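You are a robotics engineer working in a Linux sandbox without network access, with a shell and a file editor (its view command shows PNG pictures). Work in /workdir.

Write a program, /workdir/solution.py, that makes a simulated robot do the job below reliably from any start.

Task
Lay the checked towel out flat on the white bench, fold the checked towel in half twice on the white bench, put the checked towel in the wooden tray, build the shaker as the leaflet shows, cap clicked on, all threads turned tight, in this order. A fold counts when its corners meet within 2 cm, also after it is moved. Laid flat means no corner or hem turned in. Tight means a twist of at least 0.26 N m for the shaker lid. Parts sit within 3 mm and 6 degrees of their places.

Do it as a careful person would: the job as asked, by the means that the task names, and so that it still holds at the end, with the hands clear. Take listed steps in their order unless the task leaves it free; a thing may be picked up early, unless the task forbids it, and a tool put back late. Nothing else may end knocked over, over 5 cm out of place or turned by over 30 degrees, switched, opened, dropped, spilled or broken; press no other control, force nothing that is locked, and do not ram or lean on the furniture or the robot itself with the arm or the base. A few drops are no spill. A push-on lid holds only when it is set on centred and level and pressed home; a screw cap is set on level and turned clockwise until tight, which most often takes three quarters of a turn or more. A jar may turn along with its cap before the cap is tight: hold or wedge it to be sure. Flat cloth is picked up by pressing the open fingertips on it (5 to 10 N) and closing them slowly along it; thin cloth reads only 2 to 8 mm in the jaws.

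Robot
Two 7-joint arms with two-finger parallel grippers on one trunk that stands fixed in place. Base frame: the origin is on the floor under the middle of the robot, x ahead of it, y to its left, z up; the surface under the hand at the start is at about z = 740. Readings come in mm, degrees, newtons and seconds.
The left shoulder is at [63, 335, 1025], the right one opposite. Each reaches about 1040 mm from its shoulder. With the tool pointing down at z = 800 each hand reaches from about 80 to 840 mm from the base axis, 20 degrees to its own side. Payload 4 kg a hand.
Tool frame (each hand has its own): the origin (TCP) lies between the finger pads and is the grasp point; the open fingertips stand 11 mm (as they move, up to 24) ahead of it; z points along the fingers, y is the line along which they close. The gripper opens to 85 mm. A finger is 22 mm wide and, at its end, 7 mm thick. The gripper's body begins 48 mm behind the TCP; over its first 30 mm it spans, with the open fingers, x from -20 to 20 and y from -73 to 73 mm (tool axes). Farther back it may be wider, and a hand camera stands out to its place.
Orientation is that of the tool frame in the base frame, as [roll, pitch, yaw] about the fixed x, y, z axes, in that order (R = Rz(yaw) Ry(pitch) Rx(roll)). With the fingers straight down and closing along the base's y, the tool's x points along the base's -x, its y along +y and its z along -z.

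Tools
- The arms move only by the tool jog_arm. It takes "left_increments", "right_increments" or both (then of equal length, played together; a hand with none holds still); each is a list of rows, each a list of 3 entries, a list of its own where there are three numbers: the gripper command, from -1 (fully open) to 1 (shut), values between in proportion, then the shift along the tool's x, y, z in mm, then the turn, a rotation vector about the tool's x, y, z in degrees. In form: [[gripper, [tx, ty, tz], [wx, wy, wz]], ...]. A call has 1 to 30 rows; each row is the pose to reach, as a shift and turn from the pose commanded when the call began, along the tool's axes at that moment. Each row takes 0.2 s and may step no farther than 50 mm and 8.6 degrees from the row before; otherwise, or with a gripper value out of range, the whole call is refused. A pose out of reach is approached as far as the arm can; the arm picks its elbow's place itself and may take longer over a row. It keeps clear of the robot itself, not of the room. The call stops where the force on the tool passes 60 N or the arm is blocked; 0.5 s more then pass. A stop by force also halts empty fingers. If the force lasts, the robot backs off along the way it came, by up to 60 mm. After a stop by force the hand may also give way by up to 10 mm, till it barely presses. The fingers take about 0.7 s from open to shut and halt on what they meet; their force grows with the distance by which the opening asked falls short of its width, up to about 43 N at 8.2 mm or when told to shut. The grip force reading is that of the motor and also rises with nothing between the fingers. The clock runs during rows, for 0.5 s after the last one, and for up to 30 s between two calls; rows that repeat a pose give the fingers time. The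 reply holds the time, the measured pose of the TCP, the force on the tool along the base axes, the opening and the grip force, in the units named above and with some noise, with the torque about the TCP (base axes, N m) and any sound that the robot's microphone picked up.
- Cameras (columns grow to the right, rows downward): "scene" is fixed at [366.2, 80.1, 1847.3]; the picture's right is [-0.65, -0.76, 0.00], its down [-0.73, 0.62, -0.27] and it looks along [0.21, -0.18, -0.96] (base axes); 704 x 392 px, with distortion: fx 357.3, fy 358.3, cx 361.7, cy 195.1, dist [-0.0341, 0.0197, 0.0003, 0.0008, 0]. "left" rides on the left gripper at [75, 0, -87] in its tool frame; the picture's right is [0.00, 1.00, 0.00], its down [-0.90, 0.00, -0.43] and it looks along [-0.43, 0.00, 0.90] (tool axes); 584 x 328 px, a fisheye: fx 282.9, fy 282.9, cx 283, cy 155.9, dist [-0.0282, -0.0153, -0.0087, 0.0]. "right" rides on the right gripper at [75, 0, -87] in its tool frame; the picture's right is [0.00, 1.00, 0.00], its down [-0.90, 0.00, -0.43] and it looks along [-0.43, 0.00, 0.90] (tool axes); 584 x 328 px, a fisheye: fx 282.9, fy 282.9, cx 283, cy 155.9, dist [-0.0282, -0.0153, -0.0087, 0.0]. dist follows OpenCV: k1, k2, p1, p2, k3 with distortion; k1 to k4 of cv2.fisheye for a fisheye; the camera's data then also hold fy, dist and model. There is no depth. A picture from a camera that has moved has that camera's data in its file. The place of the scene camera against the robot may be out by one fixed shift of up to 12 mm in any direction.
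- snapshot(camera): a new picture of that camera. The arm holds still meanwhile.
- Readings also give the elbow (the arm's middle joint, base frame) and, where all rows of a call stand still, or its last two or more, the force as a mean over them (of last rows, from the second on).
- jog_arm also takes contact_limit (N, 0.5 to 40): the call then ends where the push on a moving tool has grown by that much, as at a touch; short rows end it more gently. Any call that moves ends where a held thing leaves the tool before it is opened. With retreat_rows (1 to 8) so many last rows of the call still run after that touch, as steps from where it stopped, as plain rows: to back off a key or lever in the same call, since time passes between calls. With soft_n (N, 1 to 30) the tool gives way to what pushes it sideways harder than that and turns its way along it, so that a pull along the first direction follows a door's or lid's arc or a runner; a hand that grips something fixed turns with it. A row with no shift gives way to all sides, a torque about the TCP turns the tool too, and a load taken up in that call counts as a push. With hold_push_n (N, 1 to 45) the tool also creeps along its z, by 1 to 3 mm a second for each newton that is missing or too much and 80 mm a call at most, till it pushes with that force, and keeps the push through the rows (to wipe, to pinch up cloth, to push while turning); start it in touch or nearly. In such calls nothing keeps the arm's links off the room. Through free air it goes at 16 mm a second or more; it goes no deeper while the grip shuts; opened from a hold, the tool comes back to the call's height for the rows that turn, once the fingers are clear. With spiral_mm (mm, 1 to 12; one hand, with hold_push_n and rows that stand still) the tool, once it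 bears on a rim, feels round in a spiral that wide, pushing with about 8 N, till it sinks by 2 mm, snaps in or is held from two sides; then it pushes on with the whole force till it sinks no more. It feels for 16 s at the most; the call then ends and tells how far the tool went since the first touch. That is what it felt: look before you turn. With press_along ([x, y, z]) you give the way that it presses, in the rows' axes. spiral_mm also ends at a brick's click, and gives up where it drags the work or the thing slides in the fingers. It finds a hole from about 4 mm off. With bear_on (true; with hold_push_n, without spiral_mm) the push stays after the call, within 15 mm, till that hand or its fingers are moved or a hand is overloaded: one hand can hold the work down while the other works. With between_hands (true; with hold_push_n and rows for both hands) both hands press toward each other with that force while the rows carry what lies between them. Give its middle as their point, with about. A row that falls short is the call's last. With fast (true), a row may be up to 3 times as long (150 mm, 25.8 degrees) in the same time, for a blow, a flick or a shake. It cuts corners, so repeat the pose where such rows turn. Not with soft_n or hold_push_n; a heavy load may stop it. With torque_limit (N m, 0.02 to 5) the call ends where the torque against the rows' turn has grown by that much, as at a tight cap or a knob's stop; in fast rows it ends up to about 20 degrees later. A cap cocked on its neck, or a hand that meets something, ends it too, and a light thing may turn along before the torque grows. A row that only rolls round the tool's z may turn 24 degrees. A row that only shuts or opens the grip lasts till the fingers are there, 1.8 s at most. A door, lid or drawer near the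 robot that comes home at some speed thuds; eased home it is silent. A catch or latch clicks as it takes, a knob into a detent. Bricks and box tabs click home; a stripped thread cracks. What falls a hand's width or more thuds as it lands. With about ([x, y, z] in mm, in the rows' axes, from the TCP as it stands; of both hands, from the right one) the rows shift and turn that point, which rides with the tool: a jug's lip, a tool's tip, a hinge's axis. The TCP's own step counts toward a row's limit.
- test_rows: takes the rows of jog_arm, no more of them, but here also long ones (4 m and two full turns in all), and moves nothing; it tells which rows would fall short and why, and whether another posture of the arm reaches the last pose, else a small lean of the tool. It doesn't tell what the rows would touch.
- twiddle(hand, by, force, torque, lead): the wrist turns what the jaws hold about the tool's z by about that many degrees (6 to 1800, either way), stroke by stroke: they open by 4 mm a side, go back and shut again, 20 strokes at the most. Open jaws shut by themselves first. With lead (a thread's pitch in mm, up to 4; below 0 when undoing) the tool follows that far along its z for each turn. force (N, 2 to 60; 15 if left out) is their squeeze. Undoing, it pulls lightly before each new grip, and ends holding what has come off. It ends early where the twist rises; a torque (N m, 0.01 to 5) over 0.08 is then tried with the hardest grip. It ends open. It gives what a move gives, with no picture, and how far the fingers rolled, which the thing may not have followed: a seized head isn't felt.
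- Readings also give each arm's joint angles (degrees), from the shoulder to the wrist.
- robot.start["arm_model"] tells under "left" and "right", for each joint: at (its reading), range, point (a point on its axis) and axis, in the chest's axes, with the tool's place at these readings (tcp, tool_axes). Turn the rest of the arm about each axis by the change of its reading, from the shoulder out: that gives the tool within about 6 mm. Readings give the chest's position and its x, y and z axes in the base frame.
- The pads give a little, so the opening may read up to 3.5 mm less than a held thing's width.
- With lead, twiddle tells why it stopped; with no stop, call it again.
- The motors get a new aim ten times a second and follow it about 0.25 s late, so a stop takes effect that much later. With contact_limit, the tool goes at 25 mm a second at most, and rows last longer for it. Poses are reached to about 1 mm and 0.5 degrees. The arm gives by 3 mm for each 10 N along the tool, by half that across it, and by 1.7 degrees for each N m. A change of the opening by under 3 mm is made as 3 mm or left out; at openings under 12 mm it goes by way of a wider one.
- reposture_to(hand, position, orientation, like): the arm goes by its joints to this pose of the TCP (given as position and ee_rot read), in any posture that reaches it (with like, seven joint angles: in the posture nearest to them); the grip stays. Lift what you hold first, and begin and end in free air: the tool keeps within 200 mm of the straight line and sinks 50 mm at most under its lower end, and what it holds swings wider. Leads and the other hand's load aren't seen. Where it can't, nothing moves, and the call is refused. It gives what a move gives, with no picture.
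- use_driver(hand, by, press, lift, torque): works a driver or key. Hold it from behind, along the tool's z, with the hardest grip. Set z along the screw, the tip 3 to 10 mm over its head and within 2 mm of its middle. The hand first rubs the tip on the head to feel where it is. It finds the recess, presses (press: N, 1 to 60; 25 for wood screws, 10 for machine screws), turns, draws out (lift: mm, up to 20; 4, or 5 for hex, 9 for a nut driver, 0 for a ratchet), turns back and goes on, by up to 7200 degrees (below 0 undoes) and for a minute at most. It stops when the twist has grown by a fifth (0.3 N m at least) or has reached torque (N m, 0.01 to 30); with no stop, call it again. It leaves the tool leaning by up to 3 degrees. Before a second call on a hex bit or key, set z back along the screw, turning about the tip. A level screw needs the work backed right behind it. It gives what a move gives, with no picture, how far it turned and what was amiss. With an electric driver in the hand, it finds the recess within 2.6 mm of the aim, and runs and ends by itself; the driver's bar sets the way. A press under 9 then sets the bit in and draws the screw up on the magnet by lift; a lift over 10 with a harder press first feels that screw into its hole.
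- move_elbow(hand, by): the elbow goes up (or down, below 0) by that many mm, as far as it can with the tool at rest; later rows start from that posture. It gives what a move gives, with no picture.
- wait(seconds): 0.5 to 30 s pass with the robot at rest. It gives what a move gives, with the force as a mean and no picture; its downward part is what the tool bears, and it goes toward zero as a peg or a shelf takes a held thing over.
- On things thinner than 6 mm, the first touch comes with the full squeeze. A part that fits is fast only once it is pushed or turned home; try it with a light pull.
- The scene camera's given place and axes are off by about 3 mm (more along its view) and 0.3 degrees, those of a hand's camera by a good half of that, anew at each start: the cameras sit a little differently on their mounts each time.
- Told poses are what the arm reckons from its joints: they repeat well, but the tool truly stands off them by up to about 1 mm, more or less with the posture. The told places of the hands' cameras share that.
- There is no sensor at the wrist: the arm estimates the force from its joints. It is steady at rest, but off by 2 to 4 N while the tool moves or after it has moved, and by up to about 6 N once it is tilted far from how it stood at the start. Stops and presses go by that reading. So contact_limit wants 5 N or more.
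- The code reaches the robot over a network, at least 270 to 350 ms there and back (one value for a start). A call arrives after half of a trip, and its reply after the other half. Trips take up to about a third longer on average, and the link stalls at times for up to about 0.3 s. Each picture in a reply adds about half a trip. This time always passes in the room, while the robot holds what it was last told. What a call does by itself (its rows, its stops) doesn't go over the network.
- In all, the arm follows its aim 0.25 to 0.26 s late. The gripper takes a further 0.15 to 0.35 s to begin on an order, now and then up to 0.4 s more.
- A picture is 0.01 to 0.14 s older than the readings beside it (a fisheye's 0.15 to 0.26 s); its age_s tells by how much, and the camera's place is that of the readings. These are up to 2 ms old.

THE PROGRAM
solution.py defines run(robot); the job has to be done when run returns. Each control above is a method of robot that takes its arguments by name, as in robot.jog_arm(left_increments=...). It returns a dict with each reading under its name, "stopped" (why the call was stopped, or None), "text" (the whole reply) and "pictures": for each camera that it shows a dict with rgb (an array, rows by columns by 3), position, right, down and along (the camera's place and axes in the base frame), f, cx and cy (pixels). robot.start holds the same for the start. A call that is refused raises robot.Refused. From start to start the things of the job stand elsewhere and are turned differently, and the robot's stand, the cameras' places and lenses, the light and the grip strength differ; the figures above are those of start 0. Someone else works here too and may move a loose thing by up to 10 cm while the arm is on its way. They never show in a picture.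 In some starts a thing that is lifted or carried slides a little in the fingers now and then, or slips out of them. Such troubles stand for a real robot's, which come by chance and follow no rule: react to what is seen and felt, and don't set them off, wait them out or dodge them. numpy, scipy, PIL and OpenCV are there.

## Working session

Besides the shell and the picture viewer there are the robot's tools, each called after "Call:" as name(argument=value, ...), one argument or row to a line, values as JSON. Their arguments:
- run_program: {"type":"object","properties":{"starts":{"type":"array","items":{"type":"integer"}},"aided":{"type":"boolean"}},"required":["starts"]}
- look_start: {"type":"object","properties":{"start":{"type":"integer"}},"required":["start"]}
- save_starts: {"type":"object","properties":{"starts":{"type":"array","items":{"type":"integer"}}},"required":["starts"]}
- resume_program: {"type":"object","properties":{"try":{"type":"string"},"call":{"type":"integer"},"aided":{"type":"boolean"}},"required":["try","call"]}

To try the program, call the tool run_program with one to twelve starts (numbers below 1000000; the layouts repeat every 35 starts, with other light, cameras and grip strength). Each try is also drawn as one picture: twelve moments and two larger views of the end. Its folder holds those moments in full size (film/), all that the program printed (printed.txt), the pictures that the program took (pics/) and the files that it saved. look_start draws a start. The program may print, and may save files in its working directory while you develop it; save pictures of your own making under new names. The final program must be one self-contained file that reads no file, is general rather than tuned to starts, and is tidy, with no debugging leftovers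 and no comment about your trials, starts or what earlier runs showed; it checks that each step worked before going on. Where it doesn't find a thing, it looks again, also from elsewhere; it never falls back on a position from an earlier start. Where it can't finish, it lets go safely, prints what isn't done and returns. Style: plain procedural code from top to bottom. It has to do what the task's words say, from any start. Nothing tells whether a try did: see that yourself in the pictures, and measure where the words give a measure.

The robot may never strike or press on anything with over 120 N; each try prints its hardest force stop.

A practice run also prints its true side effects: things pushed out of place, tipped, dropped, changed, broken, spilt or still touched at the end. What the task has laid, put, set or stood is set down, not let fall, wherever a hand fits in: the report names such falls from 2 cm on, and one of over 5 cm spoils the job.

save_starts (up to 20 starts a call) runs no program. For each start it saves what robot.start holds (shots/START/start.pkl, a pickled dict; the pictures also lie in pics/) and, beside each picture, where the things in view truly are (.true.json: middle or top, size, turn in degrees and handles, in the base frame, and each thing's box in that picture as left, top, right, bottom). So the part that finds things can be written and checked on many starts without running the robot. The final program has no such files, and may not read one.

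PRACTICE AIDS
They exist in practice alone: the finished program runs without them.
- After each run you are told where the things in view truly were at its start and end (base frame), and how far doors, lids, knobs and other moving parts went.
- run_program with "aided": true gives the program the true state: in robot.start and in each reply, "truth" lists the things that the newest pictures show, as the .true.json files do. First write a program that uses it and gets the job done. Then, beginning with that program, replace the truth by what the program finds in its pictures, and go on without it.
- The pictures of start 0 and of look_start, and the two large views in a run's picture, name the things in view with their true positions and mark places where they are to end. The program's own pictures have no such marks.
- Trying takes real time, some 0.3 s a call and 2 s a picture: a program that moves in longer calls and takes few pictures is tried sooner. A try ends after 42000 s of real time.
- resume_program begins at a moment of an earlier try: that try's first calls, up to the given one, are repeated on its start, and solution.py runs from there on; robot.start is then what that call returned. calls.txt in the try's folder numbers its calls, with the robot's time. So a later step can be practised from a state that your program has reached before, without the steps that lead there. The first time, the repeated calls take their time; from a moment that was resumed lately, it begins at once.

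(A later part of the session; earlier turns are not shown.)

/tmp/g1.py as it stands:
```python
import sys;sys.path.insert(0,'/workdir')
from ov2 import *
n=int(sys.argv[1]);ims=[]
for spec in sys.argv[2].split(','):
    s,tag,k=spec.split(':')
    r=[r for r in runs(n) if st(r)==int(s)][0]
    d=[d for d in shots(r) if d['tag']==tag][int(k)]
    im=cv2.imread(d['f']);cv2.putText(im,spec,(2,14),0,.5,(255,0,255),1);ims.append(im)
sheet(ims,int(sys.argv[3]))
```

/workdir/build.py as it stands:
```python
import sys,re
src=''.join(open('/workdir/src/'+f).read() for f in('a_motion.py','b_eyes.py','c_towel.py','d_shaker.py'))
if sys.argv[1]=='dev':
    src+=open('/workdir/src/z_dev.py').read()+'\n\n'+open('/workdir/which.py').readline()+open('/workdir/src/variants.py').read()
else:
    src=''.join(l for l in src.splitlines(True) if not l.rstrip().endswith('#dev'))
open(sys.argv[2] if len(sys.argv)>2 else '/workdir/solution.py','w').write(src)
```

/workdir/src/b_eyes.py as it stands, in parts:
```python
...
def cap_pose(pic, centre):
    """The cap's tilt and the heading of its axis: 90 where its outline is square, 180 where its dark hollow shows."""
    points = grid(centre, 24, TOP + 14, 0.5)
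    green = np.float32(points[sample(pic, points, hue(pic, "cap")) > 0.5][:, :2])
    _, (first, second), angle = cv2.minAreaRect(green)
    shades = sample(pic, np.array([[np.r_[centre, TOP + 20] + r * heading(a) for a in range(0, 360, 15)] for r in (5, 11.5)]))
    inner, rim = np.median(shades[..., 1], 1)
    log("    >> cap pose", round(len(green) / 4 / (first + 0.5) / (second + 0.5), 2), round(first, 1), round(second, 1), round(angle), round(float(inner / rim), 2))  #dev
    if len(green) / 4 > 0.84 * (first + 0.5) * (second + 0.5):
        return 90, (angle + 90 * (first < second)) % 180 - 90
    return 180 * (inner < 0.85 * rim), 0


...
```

```bash
cd /workdir; for s in 1 17; do echo == $s; sed -n '/close cap/,$p' runs/042_start$s/log.txt | grep -E "AT cap|>>|!!|tip_over|snap" | sed -E 's/q \[.*el \[[^]]*\]//' | cut -c1-170; done; python3 /tmp/g1.py 42 "1:close cap:1,1:close cap:2,1:close cap:3,1:tipped:0,17:close cap:1,17:close cap:2,17:close cap:3,17:tipped:0" 2
```

```text
== 1
44 snap right 84.7 close cap
   AT cap [748.0, -433.0, 750.0] 0 161.0 [740.0, 760.0]
    >> close cap [ 751.6 -431.8] 2.0
    >> cap pose 0.77 28.6 27.5 27 1.02
    >> touch cap 0 True 741.2
    >> got cap 26.9
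    >> TILT 0
49 t 111.6 r [689.5, -197.8, 784.3] [180, 0, 0] F [-0.6, -0.2, 0.4] gap 26.9 39.1  tip_over/bring 
50 t 112.8 r [689.1, -197.8, 815.8] [180, 0, 0] F [-1.3, -1.4, 1.4] gap 26.9 39.8  tip_over/rise 
51 t 120.8 r [676.3, -203.8, 815.6] [180, -68, 25] F [-3.3, -2.2, 0.9] gap 26.9 39.5  tip_over/swing 
52 t 126.3 r [677.0, -203.7, 766.7] [180, -68, 25] F [-4.0, -3.2, 1.7] gap 26.9 39.8  tip_over/sink stopped in row 23 (right hand): the force on the tool changed by as mu
53 snap right 26.9 tipped
   AT cap [692.0, -197.0, 756.0] 68 163.0 [736.0, 775.0]
54 t 128.3 r [677.1, -203.6, 766.7] [180, -68, 25] F [-3.6, -3.0, 0.8] gap 47.9 0.2  tip_over/jaws 
55 t 130.0 r [642.7, -219.6, 801.5] [180, -68, 25] F [-2.6, -4.5, 0.3] gap 47.9 0.2  cap_trial/tip_over 
56 t 132.0 r [642.7, -219.8, 970.3] [180, -68, 25] F [-1.8, -5.2, 1.9] gap 47.9 0.1  tip_over/rise 
59 snap right 84.7 close cap
   AT cap [690.0, -197.0, 753.0] 88 122.0 [736.0, 771.0]
    >> close cap [ 693.1 -195.6] 1.9
    >> cap pose 0.89 24.6 26.6 27 1.21
    >> touch cap 26.56505012512207 True 741.3
    >> got cap 26.9
    >> TILT 90
65 t 156.9 r [690.1, -197.3, 784.2] [-180, 0, 26] F [1.3, 0.1, 1.3] gap 26.9 39.9  tip_over/bring 
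66 t 158.2 r [690.2, -197.2, 816.0] [-180, 0, 26] F [-1.3, -0.9, 1.6] gap 26.9 39.9  tip_over/rise 
67 t 166.1 r [676.3, -203.7, 815.7] [180, -68, 25] F [-3.1, -1.4, 0.9] gap 26.9 40.5  tip_over/swing 
68 t 172.0 r [676.6, -204.0, 763.2] [180, -68, 25] F [-4.0, -3.2, 0.7] gap 26.9 39.7  tip_over/sink stopped in row 25 (right hand): the force on the tool changed by as mu
69 snap right 26.9 tipped
   AT cap [689.0, -199.0, 754.0] 156 44.0 [738.0, 770.0]
70 t 174.0 r [676.7, -203.9, 763.2] [180, -68, 25] F [-3.6, -3.0, -0.2] gap 47.6 0.1  tip_over/jaws 
71 t 175.8 r [643.5, -219.3, 798.1] [180, -68, 25] F [-2.8, -2.9, 0.2] gap 47.6 0.0  cap_trial/tip_over 
72 t 177.9 r [643.4, -218.5, 970.2] [180, -68, 25] F [-3.0, -2.3, 1.9] gap 47.6 0.0  tip_over/rise 
75 snap right 85.0 close cap
   AT cap [684.0, -203.0, 750.0] 180 44.0 [740.0, 760.0]
    >> close cap [ 686.4 -201.2] 2.0
    >> cap pose 0.78 28.6 27.9 45 0.24
    >> touch cap 0 True 741.2
    >> got cap 0.0
83 snap right 84.7 close cap
   AT cap [743.0, -261.0, 750.0] 180 42.0 [740.0, 760.0]
    >> close cap [ 745.9 -260.6] 2.0
85 snap right 84.7 close cap
   AT cap [743.0, -261.0, 750.0] 180 42.0 [740.0, 760.0]
    >> close cap [ 745.9 -260.1] 2.0
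    >> cap pose 0.79 26.5 29.5 90 0.18
    >> touch cap 0 True 741.4
    >> got cap 26.2
    >> TILT 180
90 t 219.6 r [689.8, -197.7, 784.9] [180, 0, 0] F [-1.7, -1.1, 0.9] gap 26.2 39.8  tip_over/bring 
91 t 220.9 r [690.2, -197.8, 815.7] [180, 0, 0] F [0.3, -0.3, 0.9] gap 26.2 39.9  tip_over/rise 
92 t 228.7 r [676.4, -203.8, 816.2] [-180, -68, 25] F [-2.5, -3.5, 0.5] gap 26.2 39.4  tip_over/swing 
93 t 234.2 r [676.7, -204.1, 766.1] [-180, -68, 25] F [-4.0, -3.4, 1.8] gap 26.2 40.2  tip_over/sink stopped in row 23 (right hand): the force on the tool changed by as m
94 snap right 26.2 tipped
   AT cap [692.0, -198.0, 756.0] 112 91.0 [734.0, 777.0]
95 t 236.4 r [676.7, -204.0, 766.1] [-180, -68, 25] F [-3.6, -3.0, 1.1] gap 47.9 0.2  tip_over/jaws 
96 t 238.1 r [642.2, -219.4, 801.1] [-180, -68, 25] F [-2.6, -3.6, 0.7] gap 47.9 0.0  cap_trial/tip_over 
97 t 240.1 r [642.2, -218.7, 970.6] [180, -68, 25] F [-3.0, -4.3, 1.0] gap 47.9 0.1  tip_over/rise 
100 snap right 85.0 close cap
   AT cap [681.0, -198.0, 753.0] 90 114.0 [735.0, 771.0]
    >> close cap [ 682.2 -196.4] 1.9
    >> cap pose 0.89 25.1 26.4 24 1.21
    >> touch cap 23.962486267089844 True 741.3
    >> got cap 26.2
    >> TILT 90
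105 t 263.3 r [690.3, -197.4, 784.2] [-180, 0, 24] F [-0.2, -0.7, 0.6] gap 26.2 40.1  tip_over/bring 
106 t 264.5 r [690.4, -197.7, 815.6] [-180, 0, 24] F [-0.9, -1.3, 1.2] gap 26.2 39.5  tip_over/rise 
107 t 272.5 r [676.8, -202.9, 816.3] [-180, -68, 25] F [-3.4, -2.6, 0.3] gap 26.2 39.6  tip_over/swing 
108 t 278.3 r [677.1, -203.8, 762.6] [180, -68, 25] F [-3.1, -3.8, 1.6] gap 26.2 40.1  tip_over/sink stopped in row 25 (right hand): the force on the tool changed by as m
109 snap right 26.2 tipped
   AT cap [689.0, -199.0, 754.0] 23 139.0 [738.0, 771.0]
110 t 280.4 r [677.1, -203.7, 762.5] [180, -68, 25] F [-2.9, -3.5, 1.3] gap 48.3 0.1  tip_over/jaws 
111 t 282.1 r [643.0, -220.0, 797.5] [180, -68, 25] F [-2.5, -2.8, 1.1] gap 48.3 0.0  cap_trial/tip_over 
112 t 284.1 r [642.5, -219.8, 970.2] [180, -68, 25] F [-2.5, -3.5, 0.5] gap 48.3 0.0  tip_over/rise 
115 snap right 85.0 close cap
   AT cap [685.0, -200.0, 750.0] 0 138.0 [740.0, 760.0]
    >> close cap [ 687.2 -198.2] 2.0
    >> STEP end 293.8
== 17
55 snap right 85.2 close cap
   AT cap [628.0, -424.0, 750.0] 0 -145.0 [740.0, 760.0]
    >> close cap [ 630.2 -422.8] 2.0
    >> cap pose 0.78 27.0 29.0 90 1.03
    >> touch cap 0 True 740.4
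    >> got cap 26.7
    >> TILT 0
60 t 131.7 r [589.4, -295.8, 784.0] [-180, 0, 0] F [-0.5, 0.4, 0.8] gap 26.7 40.8  tip_over/bring 
61 t 132.8 r [589.0, -295.7, 816.1] [-180, 0, 0] F [-0.3, -0.2, -0.5] gap 26.7 41.1  tip_over/rise 
62 t 140.7 r [575.6, -302.2, 815.9] [-180, -68, 25] F [-0.9, 0.6, -1.6] gap 26.7 41.0  tip_over/swing 
63 t 146.1 r [575.4, -302.5, 765.6] [-180, -68, 25] F [-1.4, 0.2, 0.9] gap 26.7 40.8  tip_over/sink stopped in row 23 (right hand): the force on the tool changed by as mu
64 snap right 26.7 tipped
   AT cap [591.0, -295.0, 756.0] 68 -93.0 [735.0, 777.0]
65 t 148.1 r [575.4, -302.5, 765.6] [-180, -68, 25] F [-1.2, 0.5, 0.5] gap 48.3 0.1  tip_over/jaws 
66 t 149.7 r [541.9, -318.5, 801.2] [180, -68, 25] F [-0.7, 0.5, -2.5] gap 48.3 0.1  cap_trial/tip_over 
67 t 151.7 r [541.8, -317.8, 969.5] [180, -68, 25] F [-1.2, 0.1, -2.7] gap 48.3 0.1  tip_over/rise 
70 snap right 85.2 close cap
   AT cap [590.0, -300.0, 753.0] 88 -72.0 [736.0, 771.0]
    >> close cap [ 591.8 -298. ] 1.9
    >> cap pose 0.89 23.9 26.6 27 1.27
    >> touch cap 26.56505012512207 True 740.4
    >> got cap 26.7
    >> TILT 90
76 t 175.9 r [589.0, -296.1, 784.0] [180, 0, 27] F [0.0, -0.1, 0.6] gap 26.7 40.7  tip_over/bring 
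77 t 177.1 r [588.8, -295.6, 816.5] [180, 0, 27] F [-0.2, -0.6, 0.1] gap 26.7 40.9  tip_over/rise 
    >> REFUSED swing right [ 575. -302.  816.]
78 t 180.4 r [575.7, -302.6, 816.9] [-180, -68, 24] F [-1.1, 0.7, -1.7] gap 26.7 40.7  tip_over/swing 
79 t 185.9 r [575.3, -302.7, 763.3] [-180, -68, 25] F [-0.5, 0.4, 0.9] gap 26.7 40.3  tip_over/sink stopped in row 24 (right hand): the force on the tool changed by as mu
80 snap right 26.7 tipped
   AT cap [589.0, -297.0, 754.0] 156 4.0 [738.0, 770.0]
81 t 188.0 r [575.4, -302.6, 763.3] [-180, -68, 25] F [-0.4, 0.9, 0.2] gap 48.9 0.0  tip_over/jaws 
82 t 189.6 r [541.7, -318.2, 798.7] [-180, -68, 25] F [0.2, 1.1, -1.4] gap 48.9 0.0  cap_trial/tip_over 
83 t 191.6 r [542.3, -318.1, 969.9] [-180, -68, 25] F [-1.9, 0.8, -2.1] gap 48.9 0.1  tip_over/rise 
86 snap right 85.2 close cap
    >> close cap [ 589.  -299.3] 2.0
    >> cap pose 0.78 26.5 28.5 90 0.17
    >> touch cap 0 True 740.3
    >> got cap 26.4
    >> TILT 180
91 t 212.3 r [588.3, -296.1, 784.4] [180, 0, 0] F [-0.4, -1.5, 0.6] gap 26.4 41.0  tip_over/bring 
92 t 213.5 r [588.3, -295.5, 815.9] [180, 0, 0] F [-0.7, 0.2, -0.3] gap 26.4 40.9  tip_over/rise 
93 t 221.1 r [575.5, -302.1, 816.2] [-179, -68, 24] F [-0.6, -0.6, -1.0] gap 25.5 40.9  tip_over/swing 
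94 t 226.6 r [575.7, -302.4, 764.4] [-179, -68, 24] F [-1.5, 0.0, 1.0] gap 25.5 41.1  tip_over/sink stopped in row 23 (right hand): the force on the tool changed by as mu
95 snap right 25.5 tipped
   AT cap [591.0, -295.0, 756.0] 120 26.0 [739.0, 773.0]
96 t 228.5 r [575.7, -302.4, 764.4] [-179, -68, 24] F [-1.0, -0.2, 0.3] gap 47.7 0.1  tip_over/jaws 
97 t 230.1 r [541.6, -318.5, 800.1] [-180, -68, 24] F [-0.5, 0.7, -2.0] gap 47.7 0.0  cap_trial/tip_over 
98 t 232.2 r [541.7, -317.5, 969.6] [-180, -68, 24] F [-1.2, 0.0, -2.5] gap 47.7 0.1  tip_over/rise 
101 snap right 85.2 close cap
    >> close cap [ 613.6 -285.2] 2.0
103 snap right 85.2 close cap
    >> close cap [ 613.7 -285.6] 1.9
    >> cap pose 0.77 26.5 28.0 90 0.19
    >> touch cap 0 True 740.4
    >> got cap 26.7
    >> TILT 180
108 t 256.7 r [588.7, -295.5, 784.7] [-180, 0, 0] F [-0.2, 0.5, 1.0] gap 26.7 41.2  tip_over/bring 
109 t 257.9 r [588.6, -295.5, 816.0] [-180, 0, 0] F [-1.3, -0.1, -0.1] gap 26.7 40.7  tip_over/rise 
    >> REFUSED swing right [ 575. -302.  816.]
110 t 261.3 r [575.0, -302.4, 816.0] [-180, -68, 25] F [-1.9, 0.5, 0.0] gap 26.7 40.5  tip_over/swing 
111 t 266.8 r [575.2, -302.3, 765.4] [180, -68, 25] F [-0.3, 0.1, 1.2] gap 26.7 40.4  tip_over/sink stopped in row 23 (right hand): the force on the tool changed by as mu
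112 snap right 26.7 tipped
   AT cap [592.0, -295.0, 756.0] 112 73.0 [736.0, 776.0]
113 t 268.7 r [575.1, -302.1, 765.3] [180, -68, 25] F [-0.3, 0.4, 0.5] gap 48.9 0.0  tip_over/jaws 
114 t 270.3 r [541.4, -317.5, 800.4] [180, -68, 25] F [-0.4, 0.1, -0.9] gap 48.9 0.1  cap_trial/tip_over 
115 t 272.3 r [541.2, -317.5, 969.7] [180, -68, 25] F [-1.6, -0.4, -1.9] gap 48.9 0.0  tip_over/rise 
118 snap right 85.2 close cap
   AT cap [582.0, -299.0, 753.0] 88 119.0 [736.0, 771.0]
    >> close cap [ 582.4 -298.3] 1.9
    >> STEP end 280.6
```

View /tmp/v.png

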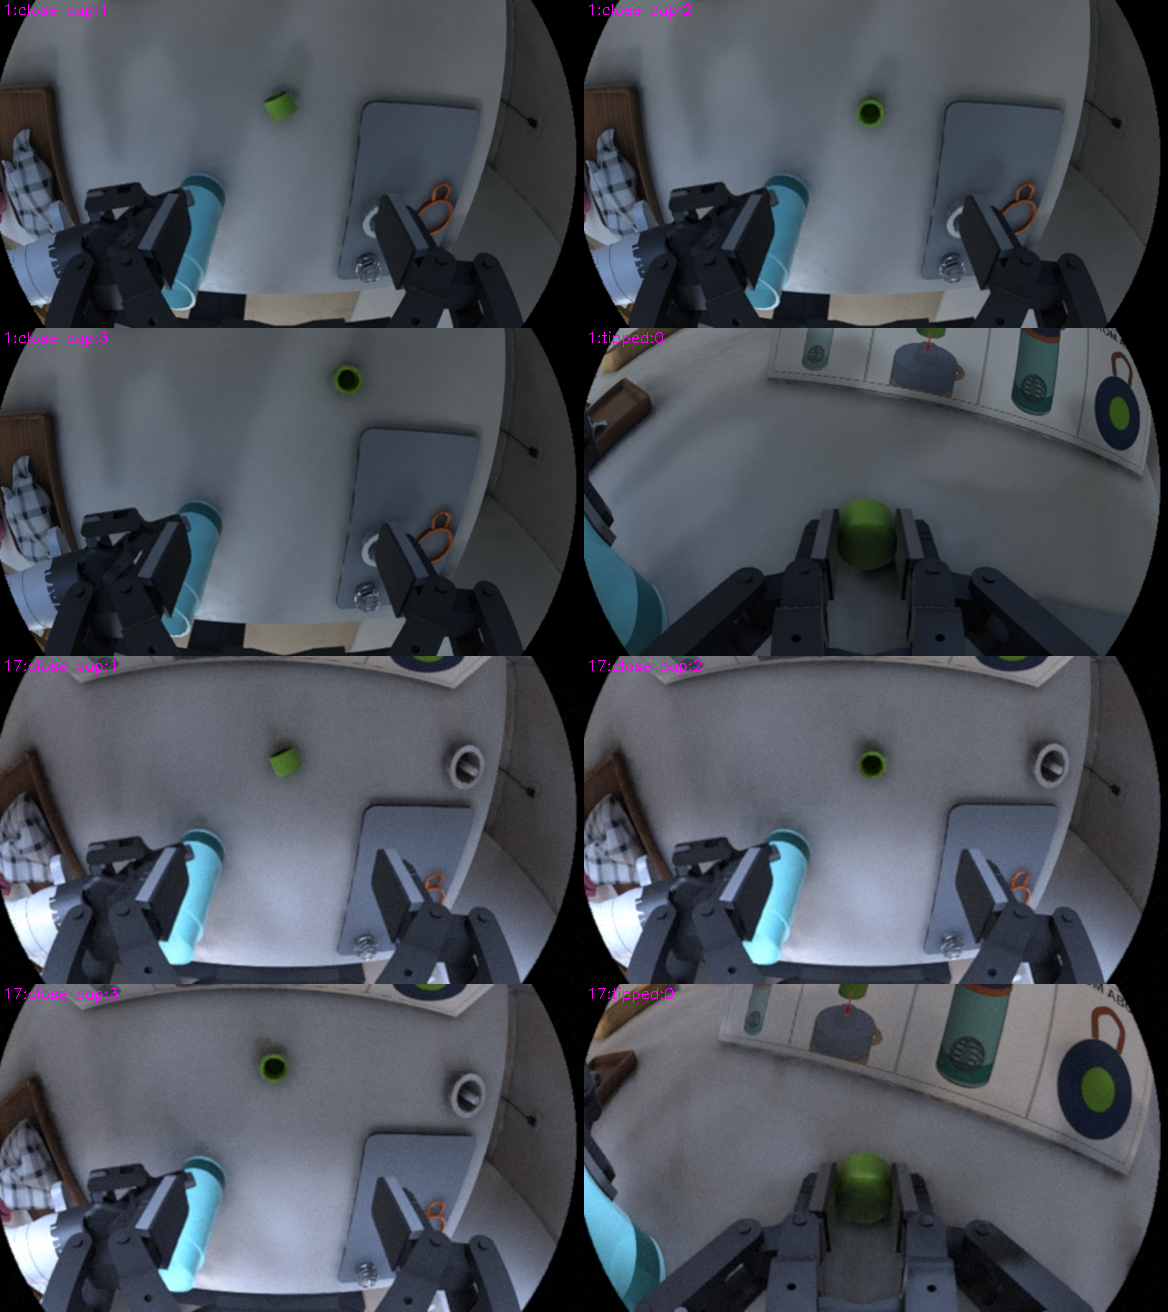

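```bash
cd /workdir; sed -i 's/return 180 \* (inner < 0.85 \* rim), 0/return 180 * (inner < 0.6 * rim), 0/' src/b_eyes.py; cat > src/variants.py <<'E'
CAP = 1e9
TOWEL_ONLY = False
VARIANTS = {}
E
python3 build.py dev; python3 /tmp/names.py | grep -v unused; rm -rf /tmp/src043; cp -r src /tmp/src043
```

```text
UNDEF cap_trial CAPS
1880 lines, longest 5734
```

Call:
run_program(
  starts=[1052,1054,1055,1056,1058,1062,1074,1076,1077,1081,1083,1084],
  aided=true,
)

```text
start 1052: the program ran to its end; ended at 691 s after 282 calls; force stops 0; side effects: none; picture: runs/043_start1052/film.png
truly, at the start (base frame, mm): checked towel middle [604.0, -220.0, 743.0], its own corners [[397.0, -57.0, 744.0], [636.0, -229.0, 743.0], [773.0, -398.0, 741.0], [538.0, -203.0, 742.0]], 57% lying open; white bench top [730.0, 110.0, 740.0], turned -90.0 degrees; linen tray top [698.0, 137.0, 746.0], turned -99.0 degrees; shaker bottle middle [668.0, -516.0, 823.0], turned -124.0 degrees; wire mixing ball middle [470.0, -418.0, 768.0], turned -90.0 degrees; strainer middle [560.0, -418.0, 767.0], turned -90.0 degrees; carry ring middle [558.0, -502.0, 752.0], turned -90.0 degrees; shaker lid middle [427.0, -483.0, 767.0], turned -173.0 degrees; spout cap middle [472.0, -562.0, 750.0], turned -161.0 degrees; grey draining board middle [560.0, -460.0, 746.0], turned -90.0 degrees
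truly, at the end (base frame, mm): checked towel middle [702.0, 124.0, 750.0], its own corners [[574.0, 93.0, 754.0], [581.0, 81.0, 747.0], [581.0, 81.0, 749.0], [574.0, 85.0, 750.0]], 27% lying open; white bench top [730.0, 110.0, 740.0], turned -90.0 degrees; linen tray top [698.0, 137.0, 746.0], turned -99.0 degrees; shaker bottle middle [578.0, -231.0, 777.0], turned -174.0 degrees; carry ring middle [596.0, -284.0, 773.0], turned -175.0 degrees; shaker lid middle [585.0, -308.0, 777.0], turned -174.0 degrees; spout cap middle [582.0, -187.0, 814.0], turned -178.0 degrees; grey draining board middle [644.0, -214.0, 746.0], turned -67.0 degrees; wooden tray middle [698.0, 137.0, 752.0], turned -99.0 degrees; shaker leaflet middle [943.0, -322.0, 873.0], turned -91.0 degrees
EXC <run_path>.Trouble: the cap was not heard to click

start 1054: the program ran to its end; ended at 665 s after 259 calls; force stops 0; side effects: none; picture: runs/043_start1054/film.png
truly, at the start (base frame, mm): checked towel middle [554.0, -120.0, 743.0], its own corners [[347.0, 43.0, 744.0], [586.0, -129.0, 743.0], [723.0, -298.0, 741.0], [488.0, -103.0, 742.0]], 57% lying open; white bench top [680.0, 210.0, 740.0], turned -90.0 degrees; linen tray top [584.0, 244.0, 746.0], turned -79.0 degrees; shaker bottle middle [739.0, -370.0, 806.0], turned -86.0 degrees; wire mixing ball middle [421.0, -414.0, 767.0], turned -33.0 degrees; strainer middle [510.0, -318.0, 767.0], turned -90.0 degrees; carry ring middle [488.0, -427.0, 752.0], turned -120.0 degrees; shaker lid middle [364.0, -418.0, 764.0], turned 78.0 degrees; spout cap middle [597.0, -418.0, 758.0], turned 103.0 degrees; grey draining board middle [510.0, -360.0, 746.0], turned -90.0 degrees
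truly, at the end (base frame, mm): checked towel middle [580.0, 233.0, 750.0], its own corners [[478.0, 152.0, 752.0], [483.0, 146.0, 747.0], [484.0, 148.0, 749.0], [487.0, 142.0, 749.0]], 27% lying open; white bench top [680.0, 210.0, 740.0], turned -90.0 degrees; linen tray top [584.0, 244.0, 746.0], turned -79.0 degrees; shaker bottle middle [580.0, -100.0, 815.0], turned -100.0 degrees; carry ring middle [593.0, -106.0, 868.0], turned -122.0 degrees; shaker lid middle [580.0, -100.0, 893.0], turned 71.0 degrees; spout cap middle [580.0, -100.0, 906.0], turned 106.0 degrees; wooden tray middle [584.0, 244.0, 752.0], turned -79.0 degrees; grey draining board middle [510.0, -360.0, 746.0], turned -90.0 degrees; shaker leaflet middle [880.0, -240.0, 873.0], turned -96.0 degrees; pink t-shirt middle [521.0, 483.0, 773.0], its own corners (two of the hem, then the upper outer ends) [[516.0, 485.0, 768.0], [520.0, 457.0, 741.0], [539.0, 532.0, 741.0], [565.0, 384.0, 741.0]], the middle of its top edge [593.0, 473.0, 742.0], 18% lying open

start 1055: the program ran to its end; ended at 633 s after 254 calls; force stops 0; side effects: none; picture: runs/043_start1055/film.png
truly, at the start (base frame, mm): checked towel middle [604.0, -170.0, 743.0], its own corners [[397.0, -7.0, 744.0], [636.0, -179.0, 743.0], [773.0, -348.0, 741.0], [538.0, -153.0, 742.0]], 57% lying open; white bench top [730.0, 160.0, 740.0], turned -90.0 degrees; linen tray top [548.0, 141.0, 746.0], turned -89.0 degrees; shaker bottle middle [650.0, -448.0, 823.0], turned -90.0 degrees; wire mixing ball middle [401.0, -376.0, 759.0], turned -83.0 degrees; strainer middle [560.0, -368.0, 767.0], turned -90.0 degrees; carry ring middle [558.0, -452.0, 752.0], turned -90.0 degrees; shaker lid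 middle [462.0, -452.0, 767.0], turned -90.0 degrees; spout cap middle [783.0, -435.0, 750.0], turned 170.0 degrees; grey draining board middle [560.0, -410.0, 746.0], turned -90.0 degrees; wooden tray middle [548.0, 141.0, 752.0], turned -89.0 degrees
truly, at the end (base frame, mm): checked towel middle [547.0, 144.0, 750.0], its own corners [[436.0, 79.0, 752.0], [429.0, 86.0, 747.0], [433.0, 87.0, 749.0], [436.0, 74.0, 750.0]], 27% lying open; white bench top [730.0, 160.0, 740.0], turned -90.0 degrees; linen tray top [548.0, 156.0, 746.0], turned -89.0 degrees; shaker bottle middle [581.0, -152.0, 815.0], turned -91.0 degrees; carry ring middle [595.0, -152.0, 868.0], turned -90.0 degrees; shaker lid middle [581.0, -152.0, 893.0], turned -95.0 degrees; spout cap middle [581.0, -152.0, 906.0], turned 173.0 degrees; wooden tray middle [548.0, 156.0, 752.0], turned -89.0 degrees; grey draining board middle [560.0, -410.0, 746.0], turned -90.0 degrees; shaker leaflet middle [935.0, -255.0, 873.0], turned -94.0 degrees; pink t-shirt middle [571.0, 433.0, 773.0], its own corners (two of the hem, then the upper outer ends) [[566.0, 435.0, 768.0], [570.0, 407.0, 741.0], [589.0, 482.0, 741.0], [615.0, 334.0, 741.0]], the middle of its top edge [643.0, 423.0, 742.0], 18% lying open

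start 1056: the program ran to its end; ended at 677 s after 271 calls; force stops 0; side effects: none; picture: runs/043_start1056/film.png
truly, at the start (base frame, mm): checked towel middle [554.0, -120.0, 743.0], its own corners [[347.0, 43.0, 744.0], [586.0, -129.0, 743.0], [723.0, -298.0, 741.0], [488.0, -103.0, 742.0]], 57% lying open; white bench top [680.0, 210.0, 740.0], turned -90.0 degrees; linen tray top [570.0, 249.0, 746.0], turned -93.0 degrees; shaker bottle middle [653.0, -435.0, 823.0], turned 28.0 degrees; wire mixing ball middle [444.0, -251.0, 759.0], turned 13.0 degrees; strainer middle [523.0, -329.0, 767.0], turned -88.0 degrees; carry ring middle [524.0, -413.0, 752.0], turned -88.0 degrees; shaker lid middle [417.0, -468.0, 763.0], turned 53.0 degrees; spout cap middle [608.0, -327.0, 758.0], turned -88.0 degrees; grey draining board middle [524.0, -371.0, 746.0], turned -88.0 degrees
truly, at the end (base frame, mm): checked towel middle [568.0, 234.0, 750.0], its own corners [[453.0, 179.0, 752.0], [449.0, 185.0, 747.0], [450.0, 182.0, 748.0], [453.0, 175.0, 749.0]], 27% lying open; white bench top [680.0, 210.0, 740.0], turned -90.0 degrees; linen tray top [570.0, 249.0, 746.0], turned -93.0 degrees; shaker bottle middle [579.0, -94.0, 815.0], turned 21.0 degrees; carry ring middle [592.0, -95.0, 868.0], turned -101.0 degrees; shaker lid middle [579.0, -94.0, 893.0], turned 44.0 degrees; spout cap middle [579.0, -94.0, 906.0], turned -88.0 degrees; wooden tray middle [570.0, 249.0, 752.0], turned -93.0 degrees; shaker leaflet middle [887.0, -192.0, 873.0], turned -98.0 degrees; grey draining board middle [525.0, -370.0, 746.0], turned -89.0 degrees; pink t-shirt middle [521.0, 483.0, 773.0], its own corners (two of the hem, then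 the upper outer ends) [[516.0, 485.0, 768.0], [520.0, 457.0, 741.0], [539.0, 532.0, 741.0], [565.0, 384.0, 741.0]], the middle of its top edge [593.0, 473.0, 742.0], 18% lying open

start 1058: the program ran to its end; ended at 681 s after 284 calls; force stops 0; side effects: none; picture: runs/043_start1058/film.png
truly, at the start (base frame, mm): checked towel middle [604.0, -120.0, 743.0], its own corners [[397.0, 43.0, 744.0], [636.0, -129.0, 743.0], [773.0, -298.0, 741.0], [538.0, -103.0, 742.0]], 57% lying open; white bench top [730.0, 210.0, 740.0], turned -90.0 degrees; linen tray top [602.0, 245.0, 746.0], turned -100.0 degrees; shaker bottle middle [773.0, -424.0, 769.0], turned -79.0 degrees; wire mixing ball middle [499.0, -334.0, 767.0], turned -71.0 degrees; strainer middle [768.0, -340.0, 759.0], turned 55.0 degrees; carry ring middle [558.0, -402.0, 752.0], turned -90.0 degrees; shaker lid middle [417.0, -445.0, 763.0], turned -110.0 degrees; spout cap middle [637.0, -384.0, 758.0], turned -10.0 degrees; grey draining board middle [560.0, -360.0, 746.0], turned -90.0 degrees; wooden tray middle [602.0, 245.0, 752.0], turned -100.0 degrees
truly, at the end (base frame, mm): checked towel middle [601.0, 229.0, 750.0], its own corners [[474.0, 207.0, 755.0], [479.0, 187.0, 747.0], [482.0, 182.0, 748.0], [476.0, 199.0, 751.0]], 28% lying open; white bench top [730.0, 210.0, 740.0], turned -90.0 degrees; linen tray top [602.0, 245.0, 746.0], turned -100.0 degrees; shaker bottle middle [581.0, -102.0, 815.0], turned 128.0 degrees; carry ring middle [594.0, -101.0, 868.0], turned -84.0 degrees; shaker lid middle [581.0, -102.0, 893.0], turned -114.0 degrees; spout cap middle [581.0, -102.0, 906.0], turned -8.0 degrees; wooden tray middle [602.0, 245.0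, 752.0], turned -100.0 degrees; grey draining board middle [559.0, -360.0, 746.0], turned -90.0 degrees; shaker leaflet middle [932.0, -222.0, 873.0], turned -85.0 degrees; pink t-shirt middle [571.0, 483.0, 773.0], its own corners (two of the hem, then the upper outer ends) [[566.0, 484.0, 768.0], [570.0, 457.0, 741.0], [589.0, 532.0, 741.0], [615.0, 384.0, 741.0]], the middle of its top edge [643.0, 473.0, 742.0], 18% lying open

start 1062: the program ran to its end; ended at 613 s after 246 calls; force stops 0; side effects: none; picture: runs/043_start1062/film.png
truly, at the start (base frame, mm): checked towel middle [554.0, -120.0, 743.0], its own corners [[347.0, 43.0, 744.0], [586.0, -129.0, 743.0], [723.0, -298.0, 741.0], [488.0, -103.0, 742.0]], 57% lying open; white bench top [680.0, 210.0, 740.0], turned -90.0 degrees; linen tray top [601.0, 196.0, 746.0], turned -94.0 degrees; shaker bottle middle [692.0, -368.0, 815.0], turned -129.0 degrees; wire mixing ball middle [430.0, -367.0, 767.0], turned 108.0 degrees; strainer middle [517.0, -321.0, 767.0], turned -87.0 degrees; carry ring middle [567.0, -411.0, 752.0], turned 131.0 degrees; shaker lid middle [422.0, -444.0, 767.0], turned -91.0 degrees; spout cap middle [346.0, -375.0, 750.0], turned 140.0 degrees; grey draining board middle [519.0, -363.0, 746.0], turned -87.0 degrees; wooden tray middle [601.0, 196.0, 752.0], turned -94.0 degrees
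truly, at the end (base frame, mm): checked towel middle [604.0, 192.0, 750.0], its own corners [[486.0, 138.0, 754.0], [492.0, 133.0, 747.0], [491.0, 132.0, 749.0], [487.0, 130.0, 750.0]], 27% lying open; white bench top [680.0, 210.0, 740.0], turned -90.0 degrees; linen tray top [602.0, 205.0, 746.0], turned -93.0 degrees; shaker bottle middle [581.0, -97.0, 815.0], turned -129.0 degrees; carry ring middle [569.0, -103.0, 868.0], turned 111.0 degrees; shaker lid middle [581.0, -97.0, 893.0], turned -92.0 degrees; spout cap middle [581.0, -97.0, 906.0], turned 142.0 degrees; wooden tray middle [602.0, 205.0, 752.0], turned -93.0 degrees; shaker leaflet middle [882.0, -175.0, 873.0], turned -85.0 degrees; grey draining board middle [519.0, -363.0, 746.0], turned -87.0 degrees; pink t-shirt middle [521.0, 483.0, 773.0], its own corners (two of the hem, then the upper outer ends) [[516.0, 484.0, 768.0], [520.0, 457.0, 741.0], [539.0, 532.0, 741.0], [565.0, 384.0, 741.0]], the middle of its top edge [593.0, 473.0, 742.0], 18% lying open

start 1074: the program ran to its end; ended at 703 s after 272 calls; force stops 0; side effects: none; picture: runs/043_start1074/film.png
truly, at the start (base frame, mm): checked towel middle [504.0, -170.0, 743.0], its own corners [[297.0, -7.0, 744.0], [536.0, -179.0, 743.0], [673.0, -348.0, 741.0], [438.0, -153.0, 742.0]], 57% lying open; white bench top [630.0, 160.0, 740.0], turned -90.0 degrees; linen tray top [548.0, 128.0, 746.0], turned -99.0 degrees; shaker bottle middle [550.0, -448.0, 823.0], turned -90.0 degrees; wire mixing ball middle [370.0, -368.0, 768.0], turned -90.0 degrees; strainer middle [647.0, -388.0, 759.0], turned 102.0 degrees; carry ring middle [467.0, -454.0, 752.0], turned 168.0 degrees; shaker lid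 middle [375.0, -457.0, 767.0], turned -180.0 degrees; spout cap middle [680.0, -467.0, 750.0], turned -64.0 degrees; grey draining board middle [460.0, -410.0, 746.0], turned -90.0 degrees; wooden tray middle [548.0, 128.0, 752.0], turned -99.0 degrees
truly, at the end (base frame, mm): checked towel middle [552.0, 144.0, 750.0], its own corners [[427.0, 106.0, 755.0], [433.0, 102.0, 747.0], [433.0, 98.0, 748.0], [432.0, 94.0, 749.0]], 28% lying open; white bench top [630.0, 160.0, 740.0], turned -90.0 degrees; linen tray top [552.0, 154.0, 746.0], turned -99.0 degrees; shaker bottle middle [532.0, -143.0, 815.0], turned -101.0 degrees; carry ring middle [519.0, -143.0, 868.0], turned 91.0 degrees; shaker lid middle [532.0, -143.0, 893.0], turned -118.0 degrees; spout cap middle [532.0, -143.0, 906.0], turned -71.0 degrees; wooden tray middle [552.0, 154.0, 752.0], turned -99.0 degrees; grey draining board middle [460.0, -409.0, 746.0], turned -90.0 degrees; shaker leaflet middle [840.0, -265.0, 873.0], turned -86.0 degrees; pink t-shirt middle [471.0, 433.0, 773.0], its own corners (two of the hem, then the upper outer ends) [[466.0, 435.0, 768.0], [470.0, 407.0, 741.0], [489.0, 482.0, 741.0], [515.0, 334.0, 741.0]], the middle of its top edge [543.0, 423.0, 742.0], 18% lying open

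start 1076: the program ran to its end; ended at 664 s after 259 calls; force stops 0; side effects: none; picture: runs/043_start1076/film.png
truly, at the start (base frame, mm): checked towel middle [604.0, -170.0, 743.0], its own corners [[397.0, -7.0, 744.0], [636.0, -179.0, 743.0], [773.0, -348.0, 741.0], [538.0, -153.0, 742.0]], 57% lying open; white bench top [730.0, 160.0, 740.0], turned -90.0 degrees; linen tray top [629.0, 145.0, 746.0], turned -72.0 degrees; shaker bottle middle [647.0, -391.0, 823.0], turned -14.0 degrees; wire mixing ball middle [472.0, -365.0, 768.0], turned -90.0 degrees; strainer middle [562.0, -365.0, 767.0], turned -90.0 degrees; carry ring middle [558.0, -485.0, 752.0], turned -104.0 degrees; shaker lid middle [422.0, -439.0, 766.0], turned -97.0 degrees; spout cap middle [749.0, -394.0, 750.0], turned -164.0 degrees; grey draining board middle [562.0, -407.0, 746.0], turned -90.0 degrees
truly, at the end (base frame, mm): checked towel middle [625.0, 174.0, 750.0], its own corners [[529.0, 85.0, 752.0], [537.0, 80.0, 747.0], [538.0, 78.0, 749.0], [533.0, 77.0, 752.0]], 27% lying open; white bench top [730.0, 160.0, 740.0], turned -90.0 degrees; linen tray top [616.0, 183.0, 746.0], turned -72.0 degrees; shaker bottle middle [582.0, -153.0, 815.0], turned -12.0 degrees; carry ring middle [594.0, -155.0, 868.0], turned -101.0 degrees; shaker lid middle [582.0, -153.0, 893.0], turned -108.0 degrees; spout cap middle [582.0, -153.0, 906.0], turned -165.0 degrees; wooden tray middle [616.0, 183.0, 752.0], turned -72.0 degrees; grey draining board middle [564.0, -405.0, 746.0], turned -91.0 degrees; shaker leaflet middle [950.0, -254.0, 873.0], turned -90.0 degrees; pink t-shirt middle [571.0, 433.0, 773.0], its own corners (two of the hem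, then the upper outer ends) [[566.0, 434.0, 768.0], [570.0, 407.0, 741.0], [589.0, 482.0, 741.0], [615.0, 334.0, 741.0]], the middle of its top edge [643.0, 423.0, 742.0], 18% lying open

start 1077: the program ran to its end; ended at 636 s after 245 calls; force stops 0; side effects: none; picture: runs/043_start1077/film.png
truly, at the start (base frame, mm): checked towel middle [604.0, -70.0, 743.0], its own corners [[397.0, 93.0, 744.0], [636.0, -79.0, 743.0], [773.0, -248.0, 741.0], [538.0, -53.0, 742.0]], 57% lying open; white bench top [730.0, 260.0, 740.0], turned -90.0 degrees; linen tray top [641.0, 288.0, 746.0], turned -82.0 degrees; shaker bottle middle [646.0, -350.0, 823.0], turned -88.0 degrees; wire mixing ball middle [464.0, -275.0, 768.0], turned -88.0 degrees; strainer middle [554.0, -272.0, 767.0], turned -88.0 degrees; carry ring middle [555.0, -356.0, 752.0], turned -88.0 degrees; shaker lid middle [404.0, -349.0, 764.0], turned 65.0 degrees; spout cap middle [828.0, -359.0, 750.0], turned -16.0 degrees; grey draining board middle [555.0, -314.0, 746.0], turned -88.0 degrees; wooden tray middle [641.0, 288.0, 752.0], turned -82.0 degrees
truly, at the end (base frame, mm): checked towel middle [641.0, 267.0, 752.0], its own corners [[540.0, 190.0, 753.0], [538.0, 191.0, 747.0], [541.0, 191.0, 749.0], [544.0, 182.0, 752.0]], 26% lying open; white bench top [730.0, 260.0, 740.0], turned -90.0 degrees; linen tray top [641.0, 288.0, 746.0], turned -82.0 degrees; shaker bottle middle [581.0, -51.0, 815.0], turned -88.0 degrees; carry ring middle [596.0, -51.0, 868.0], turned -87.0 degrees; shaker lid middle [581.0, -51.0, 893.0], turned 64.0 degrees; spout cap middle [581.0, -51.0, 906.0], turned -16.0 degrees; wooden tray middle [641.0, 288.0,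 752.0], turned -82.0 degrees; grey draining board middle [555.0, -315.0, 746.0], turned -88.0 degrees; shaker leaflet middle [946.0, -88.0, 873.0], turned -92.0 degrees; pink t-shirt middle [571.0, 533.0, 773.0], its own corners (two of the hem, then the upper outer ends) [[566.0, 534.0, 768.0], [570.0, 507.0, 741.0], [589.0, 582.0, 741.0], [615.0, 434.0, 741.0]], the middle of its top edge [643.0, 523.0, 742.0], 18% lying open

start 1081: the program ran to its end; ended at 631 s after 243 calls; force stops 0; side effects: none; picture: runs/043_start1081/film.png
truly, at the start (base frame, mm): checked towel middle [554.0, -170.0, 743.0], its own corners [[347.0, -7.0, 744.0], [586.0, -179.0, 743.0], [723.0, -348.0, 741.0], [488.0, -153.0, 742.0]], 57% lying open; white bench top [680.0, 160.0, 740.0], turned -90.0 degrees; linen tray top [576.0, 199.0, 746.0], turned -85.0 degrees; shaker bottle middle [639.0, -455.0, 823.0], turned 165.0 degrees; wire mixing ball middle [420.0, -368.0, 768.0], turned -90.0 degrees; strainer middle [510.0, -368.0, 767.0], turned -90.0 degrees; carry ring middle [508.0, -452.0, 752.0], turned -90.0 degrees; shaker lid middle [395.0, -501.0, 764.0], turned -112.0 degrees; spout cap middle [497.0, -516.0, 750.0], turned 53.0 degrees; grey draining board middle [510.0, -410.0, 746.0], turned -90.0 degrees; wooden tray middle [576.0, 199.0, 752.0], turned -85.0 degrees
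truly, at the end (base frame, mm): checked towel middle [581.0, 189.0, 750.0], its own corners [[470.0, 123.0, 752.0], [472.0, 119.0, 747.0], [473.0, 118.0, 748.0], [471.0, 117.0, 751.0]], 27% lying open; white bench top [680.0, 160.0, 740.0], turned -90.0 degrees; linen tray top [576.0, 199.0, 746.0], turned -85.0 degrees; shaker bottle middle [580.0, -148.0, 815.0], turned 167.0 degrees; carry ring middle [593.0, -141.0, 868.0], turned -60.0 degrees; shaker lid middle [580.0, -148.0, 893.0], turned -114.0 degrees; spout cap middle [580.0, -148.0, 906.0], turned 52.0 degrees; wooden tray middle [576.0, 199.0, 752.0], turned -85.0 degrees; grey draining board middle [516.0, -342.0, 746.0], turned -81.0 degrees; shaker leaflet middle [905.0, -261.0, 873.0], turned -90.0 degrees; pink t-shirt middle [521.0, 433.0, 773.0], its own corners (two of the hem, then the upper outer ends) [[516.0, 435.0, 768.0], [520.0, 407.0, 741.0], [539.0, 482.0, 741.0], [565.0, 334.0, 741.0]], the middle of its top edge [593.0, 423.0, 742.0], 18% lying open

start 1083: the program ran to its end; ended at 728 s after 276 calls; force stops 0; side effects: none; picture: runs/043_start1083/film.png
truly, at the start (base frame, mm): checked towel middle [604.0, -220.0, 743.0], its own corners [[397.0, -57.0, 744.0], [636.0, -229.0, 743.0], [773.0, -398.0, 741.0], [538.0, -203.0, 742.0]], 57% lying open; white bench top [730.0, 110.0, 740.0], turned -90.0 degrees; linen tray top [586.0, 128.0, 746.0], turned -101.0 degrees; shaker bottle middle [791.0, -436.0, 800.0], turned 98.0 degrees; wire mixing ball middle [470.0, -418.0, 768.0], turned -90.0 degrees; strainer middle [560.0, -418.0, 767.0], turned -90.0 degrees; carry ring middle [604.0, -504.0, 752.0], turned -3.0 degrees; shaker lid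 middle [455.0, -548.0, 766.0], turned 99.0 degrees; spout cap middle [744.0, -534.0, 750.0], turned -38.0 degrees; wooden tray middle [586.0, 128.0, 752.0], turned -101.0 degrees; grey draining board middle [560.0, -460.0, 746.0], turned -90.0 degrees
truly, at the end (base frame, mm): checked towel middle [579.0, 113.0, 750.0], its own corners [[453.0, 85.0, 752.0], [454.0, 74.0, 747.0], [457.0, 76.0, 749.0], [451.0, 75.0, 751.0]], 27% lying open; white bench top [730.0, 110.0, 740.0], turned -90.0 degrees; linen tray top [586.0, 128.0, 746.0], turned -101.0 degrees; shaker bottle middle [581.0, -202.0, 815.0], turned 88.0 degrees; carry ring middle [570.0, -194.0, 868.0], turned 50.0 degrees; shaker lid middle [581.0, -202.0, 893.0], turned 94.0 degrees; spout cap middle [581.0, -202.0, 906.0], turned -36.0 degrees; wooden tray middle [586.0, 128.0, 752.0], turned -101.0 degrees; grey draining board middle [560.0, -458.0, 746.0], turned -91.0 degrees; shaker leaflet middle [929.0, -310.0, 873.0], turned -90.0 degrees; pink t-shirt middle [571.0, 383.0, 773.0], its own corners (two of the hem, then the upper outer ends) [[566.0, 384.0, 768.0], [570.0, 357.0, 741.0], [589.0, 432.0, 741.0], [615.0, 284.0, 741.0]], the middle of its top edge [643.0, 373.0, 742.0], 18% lying open

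start 1084: the program ran to its end; ended at 473 s after 217 calls; force stops 0; side effects: shaker ring on the floor; picture: runs/043_start1084/film.png
truly, at the start (base frame, mm): checked towel middle [604.0, -70.0, 743.0], its own corners [[397.0, 93.0, 744.0], [636.0, -79.0, 743.0], [773.0, -248.0, 741.0], [538.0, -53.0, 742.0]], 57% lying open; white bench top [730.0, 260.0, 740.0], turned -90.0 degrees; linen tray top [663.0, 295.0, 746.0], turned -90.0 degrees; shaker bottle middle [677.0, -331.0, 823.0], turned 180.0 degrees; wire mixing ball middle [470.0, -268.0, 768.0], turned -90.0 degrees; strainer middle [560.0, -268.0, 767.0], turned -90.0 degrees; carry ring middle [533.0, -394.0, 751.0], turned -104.0 degrees; shaker lid middle [422.0, -365.0, 765.0], turned -90.0 degrees; spout cap middle [726.0, -392.0, 750.0], turned -20.0 degrees; grey draining board middle [560.0, -310.0, 746.0], turned -90.0 degrees
truly, at the end (base frame, mm): 
EXC <run_path>.Trouble: the ring was not found
```

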